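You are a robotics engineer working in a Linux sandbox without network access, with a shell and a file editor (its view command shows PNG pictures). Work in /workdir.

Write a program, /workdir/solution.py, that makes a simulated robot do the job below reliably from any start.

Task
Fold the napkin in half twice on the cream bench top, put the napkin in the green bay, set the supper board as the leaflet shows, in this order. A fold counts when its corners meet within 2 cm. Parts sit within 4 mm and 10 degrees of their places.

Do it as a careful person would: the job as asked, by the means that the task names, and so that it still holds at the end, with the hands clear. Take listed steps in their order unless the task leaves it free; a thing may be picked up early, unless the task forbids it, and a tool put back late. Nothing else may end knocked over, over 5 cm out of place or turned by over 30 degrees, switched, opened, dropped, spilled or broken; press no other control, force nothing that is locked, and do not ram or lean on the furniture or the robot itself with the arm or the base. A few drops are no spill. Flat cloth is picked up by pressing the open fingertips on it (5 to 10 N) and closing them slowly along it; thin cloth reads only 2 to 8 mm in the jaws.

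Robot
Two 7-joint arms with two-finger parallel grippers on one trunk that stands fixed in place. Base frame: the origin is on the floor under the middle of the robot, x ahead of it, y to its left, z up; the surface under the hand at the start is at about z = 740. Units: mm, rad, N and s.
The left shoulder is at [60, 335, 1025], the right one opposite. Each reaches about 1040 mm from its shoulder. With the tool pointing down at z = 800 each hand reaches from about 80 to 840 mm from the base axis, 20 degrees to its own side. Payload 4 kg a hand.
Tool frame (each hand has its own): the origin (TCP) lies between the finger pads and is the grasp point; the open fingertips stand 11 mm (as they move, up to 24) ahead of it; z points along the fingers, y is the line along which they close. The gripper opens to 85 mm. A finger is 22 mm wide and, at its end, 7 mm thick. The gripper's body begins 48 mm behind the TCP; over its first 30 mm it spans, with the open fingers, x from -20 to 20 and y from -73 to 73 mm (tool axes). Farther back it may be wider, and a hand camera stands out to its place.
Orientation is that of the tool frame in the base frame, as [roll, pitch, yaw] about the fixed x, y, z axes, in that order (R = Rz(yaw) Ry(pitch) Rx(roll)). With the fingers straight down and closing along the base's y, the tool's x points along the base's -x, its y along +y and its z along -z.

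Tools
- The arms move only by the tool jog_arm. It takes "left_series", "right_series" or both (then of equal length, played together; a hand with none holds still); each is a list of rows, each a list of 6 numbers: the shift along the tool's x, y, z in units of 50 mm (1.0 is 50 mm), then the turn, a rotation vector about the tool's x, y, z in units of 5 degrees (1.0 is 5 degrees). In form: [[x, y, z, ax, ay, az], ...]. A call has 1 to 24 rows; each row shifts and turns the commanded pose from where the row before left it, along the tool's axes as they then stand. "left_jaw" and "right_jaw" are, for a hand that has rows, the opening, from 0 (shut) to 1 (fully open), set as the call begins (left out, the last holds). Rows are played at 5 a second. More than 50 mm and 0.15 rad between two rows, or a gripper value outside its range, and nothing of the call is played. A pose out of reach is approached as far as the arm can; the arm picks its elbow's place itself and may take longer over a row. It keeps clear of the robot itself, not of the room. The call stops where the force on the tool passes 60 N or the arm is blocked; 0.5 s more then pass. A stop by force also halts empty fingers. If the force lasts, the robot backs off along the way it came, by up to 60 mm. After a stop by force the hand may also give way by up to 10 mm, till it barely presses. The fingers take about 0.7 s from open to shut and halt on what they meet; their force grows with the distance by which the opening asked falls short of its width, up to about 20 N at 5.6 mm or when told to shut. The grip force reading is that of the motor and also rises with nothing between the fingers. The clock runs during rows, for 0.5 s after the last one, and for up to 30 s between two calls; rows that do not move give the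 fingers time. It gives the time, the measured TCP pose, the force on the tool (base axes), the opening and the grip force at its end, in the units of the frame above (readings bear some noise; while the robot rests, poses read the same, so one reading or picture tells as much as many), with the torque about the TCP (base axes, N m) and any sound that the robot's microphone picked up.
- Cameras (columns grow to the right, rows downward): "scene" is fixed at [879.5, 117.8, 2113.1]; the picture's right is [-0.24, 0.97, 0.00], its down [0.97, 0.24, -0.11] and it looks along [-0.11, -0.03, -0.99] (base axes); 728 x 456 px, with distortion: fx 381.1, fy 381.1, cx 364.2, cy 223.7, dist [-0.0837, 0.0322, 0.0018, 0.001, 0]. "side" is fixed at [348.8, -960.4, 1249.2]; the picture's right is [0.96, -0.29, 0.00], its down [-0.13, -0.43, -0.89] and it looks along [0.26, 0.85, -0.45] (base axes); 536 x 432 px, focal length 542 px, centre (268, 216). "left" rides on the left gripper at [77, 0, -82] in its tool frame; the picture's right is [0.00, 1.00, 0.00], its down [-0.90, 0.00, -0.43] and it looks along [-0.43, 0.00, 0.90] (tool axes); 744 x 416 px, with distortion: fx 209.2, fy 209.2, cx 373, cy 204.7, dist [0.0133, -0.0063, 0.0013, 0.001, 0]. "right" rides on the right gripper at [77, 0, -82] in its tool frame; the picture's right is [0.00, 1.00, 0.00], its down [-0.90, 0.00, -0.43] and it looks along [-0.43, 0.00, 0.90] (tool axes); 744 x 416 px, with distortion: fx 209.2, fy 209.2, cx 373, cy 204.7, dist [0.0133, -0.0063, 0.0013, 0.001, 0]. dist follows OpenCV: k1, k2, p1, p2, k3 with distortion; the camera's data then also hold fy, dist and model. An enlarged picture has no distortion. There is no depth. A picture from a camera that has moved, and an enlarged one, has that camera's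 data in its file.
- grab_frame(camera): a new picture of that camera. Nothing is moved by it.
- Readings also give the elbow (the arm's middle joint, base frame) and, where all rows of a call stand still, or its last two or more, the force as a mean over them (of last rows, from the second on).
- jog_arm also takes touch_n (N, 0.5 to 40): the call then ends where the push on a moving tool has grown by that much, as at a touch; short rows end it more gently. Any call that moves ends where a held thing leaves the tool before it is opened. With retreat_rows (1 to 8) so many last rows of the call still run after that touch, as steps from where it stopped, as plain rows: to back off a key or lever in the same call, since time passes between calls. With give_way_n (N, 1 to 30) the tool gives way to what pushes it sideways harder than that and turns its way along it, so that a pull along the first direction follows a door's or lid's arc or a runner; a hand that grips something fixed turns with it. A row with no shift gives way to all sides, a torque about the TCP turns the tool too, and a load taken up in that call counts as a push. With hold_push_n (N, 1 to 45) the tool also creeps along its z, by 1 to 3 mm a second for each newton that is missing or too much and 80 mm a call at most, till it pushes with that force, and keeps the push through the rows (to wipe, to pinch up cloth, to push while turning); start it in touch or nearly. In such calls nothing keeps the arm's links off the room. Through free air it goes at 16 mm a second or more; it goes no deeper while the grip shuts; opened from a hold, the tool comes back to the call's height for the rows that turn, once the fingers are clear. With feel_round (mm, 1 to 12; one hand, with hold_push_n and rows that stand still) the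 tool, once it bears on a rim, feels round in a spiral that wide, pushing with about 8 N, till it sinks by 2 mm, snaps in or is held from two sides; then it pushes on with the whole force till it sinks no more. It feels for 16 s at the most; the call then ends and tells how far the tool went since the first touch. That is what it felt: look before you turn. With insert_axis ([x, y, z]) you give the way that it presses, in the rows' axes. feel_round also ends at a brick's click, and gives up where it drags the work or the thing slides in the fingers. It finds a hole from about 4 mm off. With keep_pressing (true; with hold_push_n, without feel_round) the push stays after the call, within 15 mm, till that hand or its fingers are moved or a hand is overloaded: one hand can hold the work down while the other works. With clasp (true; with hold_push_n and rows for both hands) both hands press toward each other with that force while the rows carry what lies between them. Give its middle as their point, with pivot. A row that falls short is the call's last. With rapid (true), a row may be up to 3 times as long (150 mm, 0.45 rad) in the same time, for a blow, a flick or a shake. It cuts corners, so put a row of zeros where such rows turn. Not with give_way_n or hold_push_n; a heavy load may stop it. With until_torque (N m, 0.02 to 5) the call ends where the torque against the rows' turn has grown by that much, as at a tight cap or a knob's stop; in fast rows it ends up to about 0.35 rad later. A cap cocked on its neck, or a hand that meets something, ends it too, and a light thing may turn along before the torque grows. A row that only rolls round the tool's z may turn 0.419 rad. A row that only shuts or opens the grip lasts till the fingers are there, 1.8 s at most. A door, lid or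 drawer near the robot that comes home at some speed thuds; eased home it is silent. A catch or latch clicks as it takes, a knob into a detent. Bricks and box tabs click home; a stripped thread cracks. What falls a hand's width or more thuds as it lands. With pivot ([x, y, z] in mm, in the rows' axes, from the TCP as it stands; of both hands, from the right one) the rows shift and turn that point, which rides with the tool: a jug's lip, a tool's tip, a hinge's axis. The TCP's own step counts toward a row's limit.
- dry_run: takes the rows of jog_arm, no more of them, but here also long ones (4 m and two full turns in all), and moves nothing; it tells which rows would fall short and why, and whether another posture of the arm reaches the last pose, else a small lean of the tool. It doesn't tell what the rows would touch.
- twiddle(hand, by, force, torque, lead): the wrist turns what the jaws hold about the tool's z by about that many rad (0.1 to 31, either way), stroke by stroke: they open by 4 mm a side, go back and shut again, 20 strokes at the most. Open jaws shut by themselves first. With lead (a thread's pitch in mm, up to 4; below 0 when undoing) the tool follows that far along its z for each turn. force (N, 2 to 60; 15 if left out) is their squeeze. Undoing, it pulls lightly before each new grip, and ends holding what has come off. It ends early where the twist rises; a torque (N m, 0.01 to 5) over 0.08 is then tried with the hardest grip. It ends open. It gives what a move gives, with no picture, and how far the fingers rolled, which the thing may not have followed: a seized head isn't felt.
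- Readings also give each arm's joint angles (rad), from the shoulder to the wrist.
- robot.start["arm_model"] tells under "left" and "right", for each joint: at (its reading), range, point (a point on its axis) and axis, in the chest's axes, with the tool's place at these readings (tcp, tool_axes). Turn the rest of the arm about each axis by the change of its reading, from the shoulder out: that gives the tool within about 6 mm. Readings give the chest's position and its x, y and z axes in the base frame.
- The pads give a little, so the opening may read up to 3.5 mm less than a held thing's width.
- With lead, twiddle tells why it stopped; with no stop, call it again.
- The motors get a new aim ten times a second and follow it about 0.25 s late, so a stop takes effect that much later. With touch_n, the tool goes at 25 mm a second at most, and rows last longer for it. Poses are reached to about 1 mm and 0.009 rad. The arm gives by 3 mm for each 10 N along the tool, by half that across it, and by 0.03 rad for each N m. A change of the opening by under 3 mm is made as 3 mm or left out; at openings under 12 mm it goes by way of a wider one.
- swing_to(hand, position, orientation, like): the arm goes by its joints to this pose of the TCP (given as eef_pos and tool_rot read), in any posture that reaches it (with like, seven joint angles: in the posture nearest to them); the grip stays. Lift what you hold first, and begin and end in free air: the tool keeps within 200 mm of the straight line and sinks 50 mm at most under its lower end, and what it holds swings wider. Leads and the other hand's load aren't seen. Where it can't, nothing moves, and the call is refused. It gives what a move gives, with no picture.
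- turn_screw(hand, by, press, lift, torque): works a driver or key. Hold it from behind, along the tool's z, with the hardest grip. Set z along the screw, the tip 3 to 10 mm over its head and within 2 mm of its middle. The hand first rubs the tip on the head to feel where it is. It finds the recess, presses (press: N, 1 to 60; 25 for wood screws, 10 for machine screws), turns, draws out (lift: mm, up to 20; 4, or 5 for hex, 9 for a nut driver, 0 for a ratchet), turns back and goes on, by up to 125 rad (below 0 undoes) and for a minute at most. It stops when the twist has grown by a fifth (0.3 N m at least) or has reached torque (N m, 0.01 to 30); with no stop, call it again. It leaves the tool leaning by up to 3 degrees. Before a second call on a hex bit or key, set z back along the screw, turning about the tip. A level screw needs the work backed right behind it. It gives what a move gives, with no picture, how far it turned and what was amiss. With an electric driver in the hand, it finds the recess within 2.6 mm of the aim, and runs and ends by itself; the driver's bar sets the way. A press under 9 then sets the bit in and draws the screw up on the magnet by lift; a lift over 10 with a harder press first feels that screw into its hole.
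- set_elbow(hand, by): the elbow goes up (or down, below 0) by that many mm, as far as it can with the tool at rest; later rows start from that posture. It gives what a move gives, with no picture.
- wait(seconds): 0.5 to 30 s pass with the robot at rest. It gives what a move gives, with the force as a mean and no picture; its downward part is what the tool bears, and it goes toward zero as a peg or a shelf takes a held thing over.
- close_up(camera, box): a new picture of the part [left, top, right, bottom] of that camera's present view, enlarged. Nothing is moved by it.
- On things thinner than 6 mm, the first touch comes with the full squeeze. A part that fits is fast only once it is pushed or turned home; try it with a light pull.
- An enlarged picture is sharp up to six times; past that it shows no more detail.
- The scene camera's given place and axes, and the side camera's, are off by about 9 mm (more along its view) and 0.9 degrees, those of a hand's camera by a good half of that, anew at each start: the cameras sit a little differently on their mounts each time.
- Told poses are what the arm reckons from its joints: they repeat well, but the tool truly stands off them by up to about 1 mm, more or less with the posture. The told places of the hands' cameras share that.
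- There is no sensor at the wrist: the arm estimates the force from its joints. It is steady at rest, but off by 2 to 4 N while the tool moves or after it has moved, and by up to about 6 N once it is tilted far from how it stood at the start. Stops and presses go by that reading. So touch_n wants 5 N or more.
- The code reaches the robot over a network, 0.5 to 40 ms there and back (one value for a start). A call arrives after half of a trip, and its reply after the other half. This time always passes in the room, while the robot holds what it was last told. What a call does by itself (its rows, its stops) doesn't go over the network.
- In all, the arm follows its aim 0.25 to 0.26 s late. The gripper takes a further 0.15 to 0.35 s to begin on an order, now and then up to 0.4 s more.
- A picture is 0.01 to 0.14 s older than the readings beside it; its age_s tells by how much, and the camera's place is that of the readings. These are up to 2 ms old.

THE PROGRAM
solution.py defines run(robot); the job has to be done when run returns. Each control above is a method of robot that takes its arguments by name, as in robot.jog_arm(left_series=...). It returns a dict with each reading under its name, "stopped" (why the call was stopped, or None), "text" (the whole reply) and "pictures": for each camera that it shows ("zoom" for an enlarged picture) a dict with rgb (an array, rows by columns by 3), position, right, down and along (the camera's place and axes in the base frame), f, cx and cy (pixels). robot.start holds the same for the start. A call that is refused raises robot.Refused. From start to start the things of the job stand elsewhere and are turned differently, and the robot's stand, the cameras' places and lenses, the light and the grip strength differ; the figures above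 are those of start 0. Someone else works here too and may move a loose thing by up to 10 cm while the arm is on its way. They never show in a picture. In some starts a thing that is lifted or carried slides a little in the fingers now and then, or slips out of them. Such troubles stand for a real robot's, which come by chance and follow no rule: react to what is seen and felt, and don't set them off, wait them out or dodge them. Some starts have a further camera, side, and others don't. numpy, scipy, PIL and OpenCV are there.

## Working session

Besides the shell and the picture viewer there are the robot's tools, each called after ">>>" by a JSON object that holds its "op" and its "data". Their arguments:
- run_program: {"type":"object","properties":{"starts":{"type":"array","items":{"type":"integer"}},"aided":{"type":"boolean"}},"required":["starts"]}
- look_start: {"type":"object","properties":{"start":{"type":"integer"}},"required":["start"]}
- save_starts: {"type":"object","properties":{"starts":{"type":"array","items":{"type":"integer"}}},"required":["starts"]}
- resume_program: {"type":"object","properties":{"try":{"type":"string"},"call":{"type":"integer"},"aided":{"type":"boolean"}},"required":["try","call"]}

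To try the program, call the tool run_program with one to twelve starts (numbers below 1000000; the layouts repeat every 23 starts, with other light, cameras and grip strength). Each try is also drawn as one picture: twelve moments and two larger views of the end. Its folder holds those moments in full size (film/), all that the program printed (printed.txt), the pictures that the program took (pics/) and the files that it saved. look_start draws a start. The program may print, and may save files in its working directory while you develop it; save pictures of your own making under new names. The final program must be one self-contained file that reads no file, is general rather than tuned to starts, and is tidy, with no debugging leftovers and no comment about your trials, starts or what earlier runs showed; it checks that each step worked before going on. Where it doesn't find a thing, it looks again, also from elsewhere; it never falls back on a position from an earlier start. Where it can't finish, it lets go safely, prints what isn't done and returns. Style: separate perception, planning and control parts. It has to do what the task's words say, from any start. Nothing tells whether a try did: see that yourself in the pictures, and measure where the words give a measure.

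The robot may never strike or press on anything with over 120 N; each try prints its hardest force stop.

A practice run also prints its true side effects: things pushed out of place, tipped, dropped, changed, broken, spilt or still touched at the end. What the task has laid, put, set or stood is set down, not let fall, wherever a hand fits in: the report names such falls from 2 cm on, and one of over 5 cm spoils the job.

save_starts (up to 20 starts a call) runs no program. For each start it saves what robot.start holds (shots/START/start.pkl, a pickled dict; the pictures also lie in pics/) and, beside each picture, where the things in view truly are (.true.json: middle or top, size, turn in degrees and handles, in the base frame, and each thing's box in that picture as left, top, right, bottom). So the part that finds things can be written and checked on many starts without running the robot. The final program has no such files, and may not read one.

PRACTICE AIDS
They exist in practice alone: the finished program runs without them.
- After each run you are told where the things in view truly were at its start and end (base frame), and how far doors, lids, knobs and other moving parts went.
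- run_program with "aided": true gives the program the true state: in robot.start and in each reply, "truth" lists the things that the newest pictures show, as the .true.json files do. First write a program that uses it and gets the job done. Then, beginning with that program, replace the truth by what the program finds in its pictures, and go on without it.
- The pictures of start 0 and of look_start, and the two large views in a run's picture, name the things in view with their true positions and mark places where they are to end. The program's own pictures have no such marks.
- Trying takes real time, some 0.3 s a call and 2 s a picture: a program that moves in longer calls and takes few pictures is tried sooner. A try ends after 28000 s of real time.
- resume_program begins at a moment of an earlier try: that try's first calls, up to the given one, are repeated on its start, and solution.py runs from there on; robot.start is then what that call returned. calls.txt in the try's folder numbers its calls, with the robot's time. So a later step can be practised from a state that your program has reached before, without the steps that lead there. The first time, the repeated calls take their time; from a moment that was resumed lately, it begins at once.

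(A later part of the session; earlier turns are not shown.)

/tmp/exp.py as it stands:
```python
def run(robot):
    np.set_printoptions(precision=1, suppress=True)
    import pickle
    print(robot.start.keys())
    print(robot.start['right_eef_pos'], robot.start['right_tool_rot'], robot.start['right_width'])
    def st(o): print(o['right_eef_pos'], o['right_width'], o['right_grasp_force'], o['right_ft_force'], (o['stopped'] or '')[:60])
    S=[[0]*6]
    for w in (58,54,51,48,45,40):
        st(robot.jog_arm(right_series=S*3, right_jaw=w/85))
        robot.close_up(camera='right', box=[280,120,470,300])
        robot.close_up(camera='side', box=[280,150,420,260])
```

```bash
cd /workdir && ls && cat runs/039_start0/log.txt | tail -40
```

```text
__pycache__
cal031.pkl
cal036.pkl
clothlib.py
cm.py
dev.py
dev_board.py
dev_load.py
devlib.py
exp.py
exp_fold2.py
geo.py
lib0.py
mk.sh
mont.py
om.py
pics
runs
shots
solution.py
src
start0
t1.py
t10.py
t11.py
t12.py
t13.py
t14.py
t15.py
t2.py
t3.py
t4.py
t5.py
t6.py
t7.py
t8.py
t9.py
tru.py
v
pinch [3.2, 0.0] [ 0.  50.1]
```

```bash
cd /workdir && cat clothlib.py exp.py devlib.py mk.sh && wc -l src/*
```

```text
def fingertips(point, axes):
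    """The tool pose that puts the lowest edge of the shut fingertips at a point."""
    return Pose(point - axes @ [-0.9 * PAD * np.clip(axes[2, 0] / 0.05, -1, 1), 0, 24], axes)

def lean_for(arm, points, side, least=0.0):
    for lean in np.arange(least, 0.9, 0.035):
        if arm.reaches(*[fingertips(p, tool_axes(side, lean)) for p in points]): break
    return lean

def leaned(arm, point, axes):
    for extra in np.arange(0, 1.1, 0.02):
        pose = fingertips(point, rot(-extra * toward(arm.outward(point) + np.pi / 2)) @ axes)
        if arm.reaches(pose): break
    return pose

def press(rig, grips, opening, push, lower=0):
    "grips: hand -> (point, axes)"
    for hand, (p, R) in grips.items():
        rig.travel(hand, fingertips(above(p, 60), R), opening=opening)
    rig.follow({h: [fingertips(above(p, 14 + lower), R)] for h, (p, R) in grips.items()}, step=25)
    for hand, (p, R) in grips.items():
        rig.touch(hand, fingertips(above(p, -10), R), 16 + lower, step=3)
    hold = dict(hold_push_n=push)
    if len(grips) == 1: hold['insert_axis'] = rig.downward(hand)
    rig.pause(list(grips), 2, **hold)
    return hold

def pinch(rig, grips, opening, push, lower=0):
    hold = press(rig, grips, opening, push, lower)
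    rig.pause(list(grips), 2, opening=0, **hold)
    rig.follow({h: [fingertips(above(p, 12), R)] for h, (p, R) in grips.items()}, step=6)
    return [rig.width(h) for h in grips]

def look(rig, hand, bench, tag, centre=None):
    c = true_corners().mean(0) if centre is None else centre
    rig.rest(other(hand))
    v = rig.view_from_above(hand, above(c), 430, 235)
    C = true_corners(); snap(v, C.mean(0), bench.yaw, tag); return C

def ridge(rig, bench, weak, A, B, half, lay_mid, lay_turn, sgn, opening, push, weak_lean=0.0, strong_lean=0.0, over=25, end=10):
    "A weak's point, B strong's. lay_mid: final middle of the ridge; sgn: lay direction = sgn * left normal of A->B"
    strong = other(weak); side = bearing(B - A); gap = norm(flat(B - A))
    lw = lean_for(rig.arms[weak], [above(A)], side, weak_lean)
    ls = lean_for(rig.arms[strong], [above(B)], side, strong_lean)
    grips = {strong: (B, tool_axes(side, ls)), weak: (A, tool_axes(side, lw))}
    w = pinch(rig, grips, opening, push); DBG('pinch', w, np.degrees([ls, lw]))
    if min(w) < 0.6: return False
    d = sgn * toward(side + lay_turn + np.pi / 2); mid0 = above((A + B) / 2); H = half + 12
    keys = [(mid0 + UP * H * .5, 0), (mid0 + UP * H, 0)]
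    hang = above(lay_mid) - d * (half + over)
    keys += [((mid0 + hang) / 2 + UP * H, lay_turn / 2), (hang + UP * H, lay_turn)]
    keys += [(hang + d * (half + over) * s + UP * (H * z + end * (1 - z)), lay_turn) for s, z in ((.15, .82), (.35, .58), (.6, .3), (.82, .08), (1, 0))]
    def poses(hand, sign, ks): return [leaned(rig.arms[hand], m + sign * gap / 2 * toward(side + t), spin(t) @ grips[hand][1]) for m, t in ks]
    for ks, step in ((keys[:2], 25), (keys[2:4], 20), (keys[4:], 16)):
        ways = {weak: poses(weak, -1, ks), strong: poses(strong, 1, ks)}
        rig.follow(ways, step=step); rig.pause(HANDS, 2)
        DBG('  at', [round(norm(rig.pose(h).p - ways[h][-1].p)) for h in HANDS], [rig.width(h) for h in HANDS])
        rig.robot.close_up(camera='scene', box=[0, 0, 728, 456]) if False else None
    rig.look(strong); DBG('  laid', bench.into(true_corners()).round().tolist())
    rig.pause(HANDS, 4, opening=22)
    rig.follow({h: [rig.pose(h).raised(70)] for h in HANDS}, step=14)
    return True

def gaps(C): return {f'{i}{j}': round(norm(C[i] - C[j])) for i in range(4) for j in range(i) if norm(C[i] - C[j]) < 90}
def run(robot):
    rig = Rig(Spy(robot)); rig.look('scene'); bench = true_bench()
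    weak, strong = 'right', 'left'; W = lambda x, y: bench.out([x, y, 0])
    rig.rest(strong)
    C = look(rig, strong, bench, 'flat'); L = bench.into(C); print(L.round().tolist())
    order = np.argsort(L[:, 1]); A = C[order[:2]].mean(0); B = C[order[2:]].mean(0); u = unit(flat(B - A))
    turn = wrap(bench.yaw + np.radians(100) - bearing(u))
    if not ridge(rig, bench, weak, A + u * 22, B - u * 22, 156, W(-270, 340), turn, 1, 42, 7): return
    C = look(rig, strong, bench, 'f1'); print(gaps(C))
    L = bench.into(C); order = np.argsort(L[:, 1]); R_, L_ = C[order[:2]].mean(0), C[order[2:]].mean(0)
    n = toward(bearing(L_ - R_) + np.pi / 2); M = (R_ + L_) / 2
    if not ridge(rig, bench, weak, M + n * 125, M + n * 20, 156, W(-200, 230), 0, -1, 50, 10, .45, .1): return
    C = look(rig, strong, bench, 'f2'); print(gaps(C))
import pickle
LOG = open('log.txt', 'w')
def DBG(*a): print(*a, file=LOG, flush=True)
class Spy:
    def __init__(s, robot):
        s.r = robot; s.start = dict(robot.start); s.Refused = robot.Refused; s.n = 0; Spy.me = s; s.truth = {}
        s.take(s.start)
        if 'scene' not in s.start['pictures']:
            s.start['pictures'] = {c: s.grab_frame(camera=c)['pictures'][c] for c in ('scene', 'left', 'right')}
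    def take(s, out):
        if out.get('truth'):
            s.last = out['truth']
            for t in out['truth']: s.truth[t['name']] = t
    def __getattr__(s, name):
        def call(**k):
            out = getattr(s.r, name)(**k); s.n += 1; s.take(out)
            if out.get('stopped') and 'as much as was asked' not in out['stopped']: DBG('   STOP', s.n, out['stopped'][11:95])
            return out
        return call
def TRUE(kind, pose, tool):
    mid = pose.out([0, 0, kind.height / 2 if kind is not CARROT else 9.3]) if kind is not CANDLE else pose.out([0, 0, 26])
    c = [np.array(t['centre'], float) for t in getattr(Spy.me, 'last', []) if t['name'] == kind.name]
    return ('true', tool.R.T @ (min(c, key=lambda p: norm(p - mid)) - mid)) if c else ''
def true_bench():
    t = Spy.me.truth['cream bench top']; return Pose.level(t['top'], np.radians(t['yaw'] + 90))
def true_corners(): return np.array(Spy.me.truth['napkin']['own_corners'], float)
SNAP = [0]
def snap(view, centre, yaw, tag='', half=260):
    pts = grid(Pose.level(centre, yaw), half, half, 1.0)[::-1, ::-1]
    im = np.nan_to_num(np.dstack([view.sample(view.rgb[..., k], pts) for k in (2, 1, 0)])).astype(np.uint8).copy()
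    if 'napkin' in Spy.me.truth:
        for i, c in enumerate(Pose.level(centre, yaw).into(true_corners())):
            cv2.putText(im, str(i), (int(half - c[1]) + 4 * i - 6, int(half - c[0]) - 4), 0, .45, (255, 0, 0), 1); cv2.circle(im, (int(half - c[1]), int(half - c[0])), 2, (0, 255, 0), -1)
    cv2.putText(im, tag, (4, 18), 0, .6, (0, 0, 0), 2); cv2.imwrite('o%02d.png' % SNAP[0], im); SNAP[0] += 1
np.set_printoptions(precision=1, suppress=True, legacy='1.25')
cat src/[1-9]*.py devlib.py "$@" > solution.py; python3 -m py_compile solution.py
  114 src/1_geometry.py
  118 src/2_things.py
  425 src/3_perception.py
  190 src/5_planning.py
  135 src/7_control.py
  314 src/8_job_board.py
 1296 total
```

```bash
cd /workdir && cat src/1_geometry.py src/5_planning.py src/7_control.py
```

```text
"""Folds a napkin twice, lays it in the green bay and sets the supper board.

Parts of this file: geometry, knowledge of the things, perception, planning, control, the job.
Lengths are in mm and angles in rad. Heights named z count from the floor, others from the bench.
"""
from dataclasses import dataclass, replace

import cv2
import numpy as np
from scipy.optimize import least_squares
from scipy.spatial.transform import Rotation

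# ======================================================================================
# Geometry
# ======================================================================================

TOP = 740.0
UP = np.array([0.0, 0.0, 1.0])
HANDS = ("left", "right")


class Failure(Exception):
    """A step could not be done."""


def other(hand):
    return HANDS[1 - HANDS.index(hand)]


def rot(vector):
    return Rotation.from_rotvec(vector).as_matrix()


def rotvec(matrix):
    return Rotation.from_matrix(matrix).as_rotvec()


def spin(angle):
    return rot(UP * angle)


def norm(vector):
    return float(np.linalg.norm(vector))


def unit(vector):
    return np.asarray(vector, float) / max(norm(vector), 1e-9)


def wrap(angle, period=2 * np.pi):
    return (angle + period / 2) % period - period / 2


def bearing(vector):
    return float(np.arctan2(vector[1], vector[0]))


def toward(angle):
    return np.array([np.cos(angle), np.sin(angle), 0.0])


def flat(vector):
    return np.array([vector[0], vector[1], 0.0])


def above(point, height=0.0):
    """The point at this height over the bench top."""
    return np.array([point[0], point[1], TOP + height])


@dataclass
class Pose:
    """A place and a set of axes (as columns)."""
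    p: np.ndarray
    R: np.ndarray

    @staticmethod
    def level(point, yaw, height=0.0):
        return Pose(above(point, height), spin(yaw))

    @property
    def yaw(self):
        return bearing(self.R[:, 0])

    def out(self, local):
        return np.asarray(local, float) @ self.R.T + self.p

    def into(self, points):
        return (np.asarray(points, float) - self.p) @ self.R

    def __matmul__(self, other):
        return Pose(self.out(other.p), self.R @ other.R)

    def inverse(self):
        return Pose(-self.p @ self.R, self.R.T)

    def moved(self, shift):
        return Pose(self.p + shift, self.R)

    def raised(self, height):
        return self.moved(UP * height)

    def blend(self, other, share):
        return Pose(self.p + share * (other.p - self.p),
                    self.R @ rot(share * rotvec(self.R.T @ other.R)))


def lathe(profile, count=48):
    """Points on a solid of revolution about z, from its (radius, height) profile."""
    angle = np.linspace(0, 2 * np.pi, count, endpoint=False)
    return np.vstack([np.c_[r * np.cos(angle), r * np.sin(angle), np.full(count, h)]
                      for r, h in profile])


# ======================================================================================
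# Planning
# ======================================================================================

OPENING = 85.0
WRIST = 310.0       # from the TCP back to the wrist
REACH = 715.0       # the farthest that the wrist should be from the shoulder
PAD = 11.0          # half a finger's width
HOVER = 75.0        # how far over its grasp a hand stops to look
SPARE = 12.0        # how much wider than a part the fingers open


def tip_length(opening):
    """How far the fingertips stand ahead of the TCP."""
    return float(np.interp(opening, (0, 25, 42, 64, 85), (23.9, 23.9, 22.0, 17.6, 11.0)))


def tool_axes(side, lean=0.0, roll=0.0):
    """Fingers down and the camera toward `side`; a lean points the fingers that way too."""
    return spin(side) @ rot([roll, 0, 0]) @ rot([0, -lean, 0]) @ np.diag([1.0, -1.0, -1.0])


class Arm:
    """What an arm can reach."""

    def __init__(self, model, chest):
        self.shoulder = np.array(model["point"][1]) + chest
        self.roll_sign = np.sign(np.dot(model["axis"][6], model["tool_axes"][2]))

    def stretch(self, pose):
        return norm(pose.out([0, 0, -WRIST]) - self.shoulder)

    def reaches(self, *poses):
        return all(self.stretch(pose) < REACH for pose in poses)

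    def outward(self, point):
        return bearing(point - self.shoulder)

    def way(self, start, goal, last_joint):
        """Poses from start to goal that roll the wrist the way which keeps it off its stops."""
        change = Rotation.from_matrix(start.R.T @ goal.R).as_quat()
        twist = wrap(2 * np.arctan2(change[2], change[3]))
        swing = rotvec(start.R.T @ goal.R @ spin(-twist))
        drift = wrap(self.outward(goal.p) - self.outward(start.p))
        twist = min((twist, twist - np.sign(twist) * 2 * np.pi),
                    key=lambda turn: abs(last_joint + self.roll_sign * (turn + drift)))
        count = int(1 + np.hypot(twist, norm(swing)) / 0.28)
        return [Pose(start.p + share * (goal.p - start.p), start.R @ rot(share * swing) @ spin(share * twist))
                for share in np.arange(1, count + 1) / count]

    def rest_pose(self):
        side = np.sign(self.shoulder[1]) * 0.75
        return Pose(above(self.shoulder + 370 * toward(side), 360), tool_axes(side, 0.2))

    def vantage(self, camera, point, distance, turn=0.0, lean=0.44):
        """A tool pose whose camera faces the point from about this far, leaning as much as it must."""
        side = self.outward(point)
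        for extra in np.arange(0, 0.9, 0.04):
            axes = rot(-(lean + extra) * toward(side + np.pi / 2)) @ tool_axes(side + turn)
            sight = axes @ camera.R @ unit([0, -0.12, 1])
            pose = Pose(point - distance * sight - axes @ camera.p, axes)
            if self.reaches(pose):
                break
        while not self.reaches(pose):
            pose = pose.moved(-10 * toward(side))
        return pose


def gripper_points(opening):
    """Points on the outside of the fingers, the gripper's body and the camera, in the tool frame."""
    tip, half = tip_length(opening), opening / 2
    sections = [(PAD, half, tip), (PAD, half + 7, tip), (PAD, half + 12, tip - 12), (PAD, half + 13, tip - 30),
                (18, half + 28, tip - 48), (20, 25, -48), (20, 73, -55), (38, 60, -90)]
    points = [(sx * x, sy * y, z) for x, y, z in sections for sx in (-1, 0, 1) for sy in (-1, 1)]
    points += [(x, y, z) for x, z in ((50, -72), (75, -64), (100, -72)) for y in (-24, 0, 24)]
    return np.array(points, float)


def columns(part):
    """Rows of x, y, radius and top z of upright cylinders that hold a part."""
    kind, pose = part.kind, part.pose
    if kind is CARROT:
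        centres = pose.out([(x, 0, 9) for x in np.linspace(-45, 45, 7)])
        return np.c_[centres[:, :2], np.linspace(15, 10, 7), centres[:, 2] + np.linspace(17, 7, 7)]
    centres = pose.out([(0, 0, h) for h in np.linspace(0, kind.height, 4)])
    top = centres[:, 2].max() + kind.radius * norm(pose.R[:2, 2])
    return np.c_[centres[:, :2], np.full(4, kind.radius), np.full(4, top)]


class Surroundings:
    """The things that a hand has to keep clear of."""

    def __init__(self, bench, board, parts):
        self.bench, self.board = bench, board
        self.columns = np.vstack([np.array([[0.0, 0.0, 0.0, 0.0]])] + [columns(part) for part in parts])

    def clearance(self, points):
        """The least distance from these points to the parts, the board and its bay."""
        aside = np.linalg.norm(points[:, None, :2] - self.columns[:, :2], axis=2) - self.columns[:, 2]
        least = np.maximum(aside, points[:, None, 2] - self.columns[:, 3]).min()
        local = self.board.into(points)
        for middle, half, top in (((0, 0), BOARD_HALF, DECK - 4), (BAY_MIDDLE[:2], (BAY_HALF + 6,) * 2, BAY_WALL + 6)):
            aside = (np.abs(local[:, :2] - middle) - half).max(1)
            least = min(least, np.maximum(aside, local[:, 2] - top).min())
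        return float(least)

    def cost(self, points):
        """Grows as the points come near a thing, or near the leaflet at the back of the bench."""
        local = self.bench.into(points)
        beyond = max(0.0, np.max(local[:, 0] - 0.3 * local[:, 2]) - 30)
        clearance = self.clearance(points)
        return 0.03 * max(0.0, 12 - clearance) + 0.5 * max(0.0, 3 - clearance) + 0.01 * beyond

    def carrying_height(self, start, goal, load, least):
        """The lowest lift over the goal at which tool and load pass clear of everything."""
        for lift in np.arange(least, 200, 8.0):
            ends = [Pose(np.r_[pose.p[:2], goal.p[2] + lift], pose.R) for pose in (start, goal)]
            way = [ends[0].blend(ends[1], share).out(load) for share in np.linspace(0, 1, 40)]
            if ends[0].p[2] > start.p[2] + 15 and self.clearance(np.vstack(way)) > 12:
                break
        return float(lift)


def grip_on(kind, side, lean, roll=0.0):
    """The tool's pose in a part's frame when it holds that part."""
    axes = tool_axes(side, lean, roll)
    tip = tip_length(kind.grip_width)
    contact = np.array([-np.clip(20 * np.sin(lean), -5, 5), 0, tip - 4])
    if kind is CARROT:
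        pose = Pose(np.array([-4.0, 0, 9.6]) - axes @ contact, axes)
    else:
        pose = Pose(-axes @ contact, axes)
    lowest = pose.out(gripper_points(kind.grip_width + SPARE * (kind is CARROT))[:12])[:, 2].min()
    if kind is CARROT:
        return pose.raised(np.clip(1.5 - lowest, -2, 2))
    return pose.raised(kind.grip_height - lowest)


@dataclass
class Transfer:
    """How a part is taken to its seat: by which hand and grip, and how it is turned at each end."""
    kind: Kind
    hand: str
    grip: Pose
    pick_yaw: float
    seat_turn: float

    def grasp(self, part):
        return Pose(part.pose.p, spin(self.pick_yaw)) @ self.grip


def plan_transfer(arms, world, part, seat):
    """The plainest way to take a part to its seat that is within reach and clear of other things."""
    kind = part.kind
    points = gripper_points(kind.grip_width + SPARE)
    if kind is CARROT:
        grips = [(side, lean, roll) for side in (0, np.pi) for lean in np.radians(np.arange(-30, 41, 10))
                 for roll in np.radians(np.arange(-30, 31, 5))]
    else:
        grips = [(0, lean, 0) for lean in np.radians(np.arange(0, 41, 4))]

    def rate(arm, grip, spot, yaw):
        tool = Pose(spot, spin(yaw)) @ grip
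        off = wrap(tool.yaw - arm.outward(spot))
        if abs(off) > 2.4 or not arm.reaches(tool, tool.raised(70)):
            return np.inf
        return 0.12 * off ** 2 + world.cost(tool.out(points))

    best, best_cost = None, np.inf
    for side, lean, roll in sorted(grips, key=lambda grip: abs(grip[1]) + 3 * abs(grip[2])):
        effort = abs(lean) + 3 * abs(roll)
        if effort > best_cost:
            break
        grip = grip_on(kind, side, lean, roll)
        for hand, arm in arms.items():
            turns = [0.0] if kind is CARROT else np.radians(np.arange(0, 360, 6))
            picks = [rate(arm, grip, part.pose.p, part.pose.yaw + turn) for turn in turns]
            places = [rate(arm, grip, seat.p, seat.yaw + turn) for turn in turns]
            costs = effort + np.add.outer(picks, places)
            if kind.period:
                costs[np.abs(wrap(np.subtract.outer(turns, turns), kind.period)) > 0.01] = np.inf
            pick, place = np.unravel_index(np.argmin(costs), costs.shape)
            if costs[pick, place] < best_cost:
                best_cost = costs[pick, place]
                best = Transfer(kind, hand, grip, part.pose.yaw + turns[pick], turns[place])
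    if best is None:
        raise Failure(f"the {kind.name} is out of reach")
    return best


# ======================================================================================
# Control
# ======================================================================================

STILL = [[0.0] * 6]
TOUCH = 5.0


class Rig:
    """The robot's arms and cameras."""

    def __init__(self, robot):
        self.robot = robot
        self.reading = start = robot.start
        self.arms = {hand: Arm(start["arm_model"][hand], np.array(start["chest position"])) for hand in HANDS}
        self.mounts = {camera: np.zeros(6) for camera in start["pictures"]}
        self.tints = {camera: np.zeros(2) for camera in start["pictures"]}
        self.lenses = {camera: View(picture, np.zeros(6), (0, 0)) for camera, picture in start["pictures"].items()}
        self.cameras = {hand: self.pose(hand).inverse() @ self.lenses[hand].told for hand in HANDS}

    def pose(self, hand):
        return Pose(np.array(self.reading[hand + "_eef_pos"], float),
                    Rotation.from_euler("xyz", self.reading[hand + "_tool_rot"]).as_matrix())

    def width(self, hand):
        return self.reading[hand + "_width"]

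    def look(self, camera, points=None):
        """An enlarged view that holds these points, or the whole view."""
        lens = self.lenses[camera]
        size = np.array(lens.rgb.shape[1::-1])
        low, high = np.zeros(2), size
        if points is not None:
            if camera in HANDS:
                lens.told = self.pose(camera) @ self.cameras[camera]
            lens.remount(self.mounts[camera])
            pixels = np.clip(lens.project(np.reshape(points, (-1, 3))), 0, size)
            half = size / 2 * np.clip(np.max(np.ptp(pixels, axis=0) / size), 1 / 6, 1)
            middle = np.clip((pixels.min(0) + pixels.max(0)) / 2, half, size - half)
            low, high = middle - half, middle + half
        reply = self.robot.close_up(camera=camera, box=[int(round(value)) for value in (*low, *high)])
        return View(reply["pictures"]["zoom"], self.mounts[camera], self.tints[camera])

    def play(self, rows, opening=None, **options):
        """Plays the rows of each hand. Returns why they were stopped, or None."""
        for first in range(0, len(next(iter(rows.values()))), 24):
            series = {hand + "_series": rows[hand][first:first + 24] for hand in rows}
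            if opening is not None:
                series.update({hand + "_jaw": float(np.clip(opening / OPENING, 0, 1)) for hand in rows})
            self.reading = self.robot.jog_arm(**series, **options)
            if self.reading["stopped"]:
                break
        return self.reading["stopped"]

    def follow(self, ways, step=45.0, turn=0.145, opening=None, **options):
        """Takes the hands through their lists of poses, in step with each other."""
        now = {hand: self.pose(hand) for hand in ways}
        rows = {hand: [] for hand in ways}
        for goals in zip(*ways.values()):
            legs = {hand: (goal.p - now[hand].p, rotvec(now[hand].R.T @ goal.R)) for hand, goal in zip(ways, goals)}
            count = int(np.ceil(max(max(norm(shift) / step, norm(twist) / turn) for shift, twist in legs.values()) - 1e-4))
            for hand, (shift, twist) in legs.items():
                for index in range(count):
                    axes = now[hand].R @ rot(twist * index / count)
                    rows[hand].append((np.r_[shift @ axes / 50, twist / np.radians(5)] / count).tolist())
            now = dict(zip(ways, goals))
        return self.play({hand: rows[hand] or STILL for hand in rows}, opening, **options)

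    def move(self, hand, *poses, **options):
        return self.follow({hand: poses}, **options)

    def way(self, hand, goal, start=None):
        return self.arms[hand].way(start or self.pose(hand), goal, self.reading[hand + "_joint angles"][6])

    def travel(self, hand, goal, clear=140.0, **options):
        """Goes to a pose by way of at least this height over the bench."""
        start, arm = self.pose(hand), self.arms[hand]
        if norm(flat(goal.p - start.p)) < 25 and norm(rotvec(start.R.T @ goal.R)) < 0.2:
            return self.move(hand, goal, **options)
        ends = [pose.raised(max(0.0, TOP + clear - pose.p[2])) for pose in (start, goal)]
        stop = self.move(hand, ends[0], *self.way(hand, ends[1], ends[0]), goal, **options)
        if stop or (arm.reaches(goal) and norm(self.pose(hand).p - goal.p) > 15):
            self.move(hand, self.pose(hand).raised(30))
            stop = self.move(hand, *self.way(hand, ends[1]), goal)
        return stop

    def settle(self, hand, goal, **options):
        """Goes to a pose nearby and corrects till the tool is there."""
        for _ in range(3):
            self.move(hand, goal, **options)
            if norm(self.pose(hand).p - goal.p) < 0.3:
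                break

    def pause(self, hands, rows=1, opening=None, **options):
        return self.play({hand: STILL * rows for hand in hands}, opening, **options)

    def grip(self, hands, opening, **options):
        """Sends the fingers to an opening and waits till they have come to rest."""
        self.pause(hands, 4, opening, **options)
        for _ in range(8):
            before = [self.width(hand) for hand in hands]
            self.pause(hands, 2, **options)
            if np.allclose([self.width(hand) for hand in hands], before, atol=0.35):
                break

    def touch(self, hand, goal, slack, step=3.0):
        """Goes toward a pose till the tool meets something.

        The force reading can feign a touch, so one that comes more than `slack` early must repeat.
        """
        for _ in range(4):
            before = self.pose(hand).p
            stopped = self.move(hand, goal, step=step, touch_n=TOUCH)
            here = self.pose(hand).p
            if not stopped or norm(here - goal.p) < slack or norm(here - before) < 0.8:
                break

    def downward(self, hand):
        """Straight down, in the tool's axes."""
        return (-UP @ self.pose(hand).R).tolist()

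    def rest(self, *hands):
        for hand in hands:
            goal = self.arms[hand].rest_pose()
            if norm(self.pose(hand).p - goal.p) > 20:
                self.travel(hand, goal, clear=250)

    def view_from_above(self, hand, point, distance, half, turn=0.0, lean=0.44):
        """Takes the hand's camera over a point and returns a view of the square round it."""
        pose = self.arms[hand].vantage(self.cameras[hand], point, distance, turn, lean)
        self.travel(hand, pose)
        self.pause([hand])
        return self.look(hand, point + lathe(((half, 0),), 8))
```

```bash
cd /workdir && cat runs/039_start0/calls.txt | tail -25 | cut -c1-260; cat runs/039_start0/printed.txt; ls runs/039_start0 runs/039_start0/film; cat mont.py om.py
```

```text
59 109.3 s jog_arm
60 110.9 s jog_arm
61 114.2 s jog_arm
62 115.7 s jog_arm
63 115.7 s close_up
64 115.7 s grab_frame
65 115.8 s grab_frame
66 115.8 s grab_frame
67 115.8 s close_up
68 118.9 s jog_arm
69 124.2 s jog_arm
70 125.5 s jog_arm
71 128.6 s jog_arm
72 130.1 s jog_arm
73 130.1 s close_up
74 133.4 s jog_arm
75 138.9 s jog_arm
76 140.1 s jog_arm
77 141.2 s jog_arm
78 145.9 s jog_arm
79 148.3 s jog_arm
80 150.2 s jog_arm
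81 151.2 s jog_arm
82 157.0 s jog_arm
83 157.7 s jog_arm
[[-278.0, 159.0, 1.0], [-283.0, 465.0, 1.0], [27.0, 481.0, 1.0], [35.0, 166.0, 1.0]]
runs/039_start0:
calls.txt
film
film.png
log.txt
o00.png
pics
printed.txt
solution.py

runs/039_start0/film:
00_0s.png
01_11s.png
02_26s.png
03_37s.png
04_49s.png
05_63s.png
06_82s.png
07_96s.png
08_111s.png
09_124s.png
10_141s.png
11_158s.png
import sys,glob,cv2,numpy as np,os
# mont.py [run dir|-] cols cellw cellh pattern...
d=sys.argv[1]
if d=='-': d=sorted(glob.glob('runs/*'))[-1]
cols,w,h=map(int,sys.argv[2:5])
fs=[]
for p in sys.argv[5:] or ['pics/*.png']:
    fs+=sorted(glob.glob(os.path.join(d,p)))
fs=[f for f in fs if '/000_' not in f]
ims=[]
for f in fs:
    im=cv2.imread(f); k=min(w/im.shape[1],h/im.shape[0]); im=cv2.resize(im,None,fx=k,fy=k,interpolation=cv2.INTER_AREA)
    c=np.zeros((h,w,3),np.uint8); c[:im.shape[0],:im.shape[1]]=im[:h,:w]
    cv2.putText(c,os.path.basename(f)[:-4],(4,14),0,.5,(0,255,255),1); ims.append(c)
while len(ims)%cols: ims.append(ims[0]*0)
cv2.imwrite('v/m.png',np.vstack([np.hstack(ims[i:i+cols]) for i in range(0,len(ims),cols)])); print(d,len(fs))
import sys,glob,cv2,numpy as np,os
# om.py runprefix [cell]  -> montage of o*.png, one try after another
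ds=sorted(glob.glob(f'runs/{sys.argv[1]}*')); w=int(sys.argv[2]) if len(sys.argv)>2 else 250
pat=sys.argv[3] if len(sys.argv)>3 else 'o*.png'
cols=1500//w; ims=[]
for d in ds:
    for f in sorted(glob.glob(d+'/'+pat)):
        im=cv2.resize(cv2.imread(f),(w,w),interpolation=cv2.INTER_AREA); cv2.putText(im,d.split('start')[1]+' '+os.path.basename(f)[:-4],(3,14),0,.5,(0,0,0),2); ims.append(im)
while len(ims)%cols: ims.append(ims[0]*0)
cv2.imwrite('v/m.png',np.vstack([np.hstack(ims[i:i+cols]) for i in range(0,len(ims),cols)]))
```

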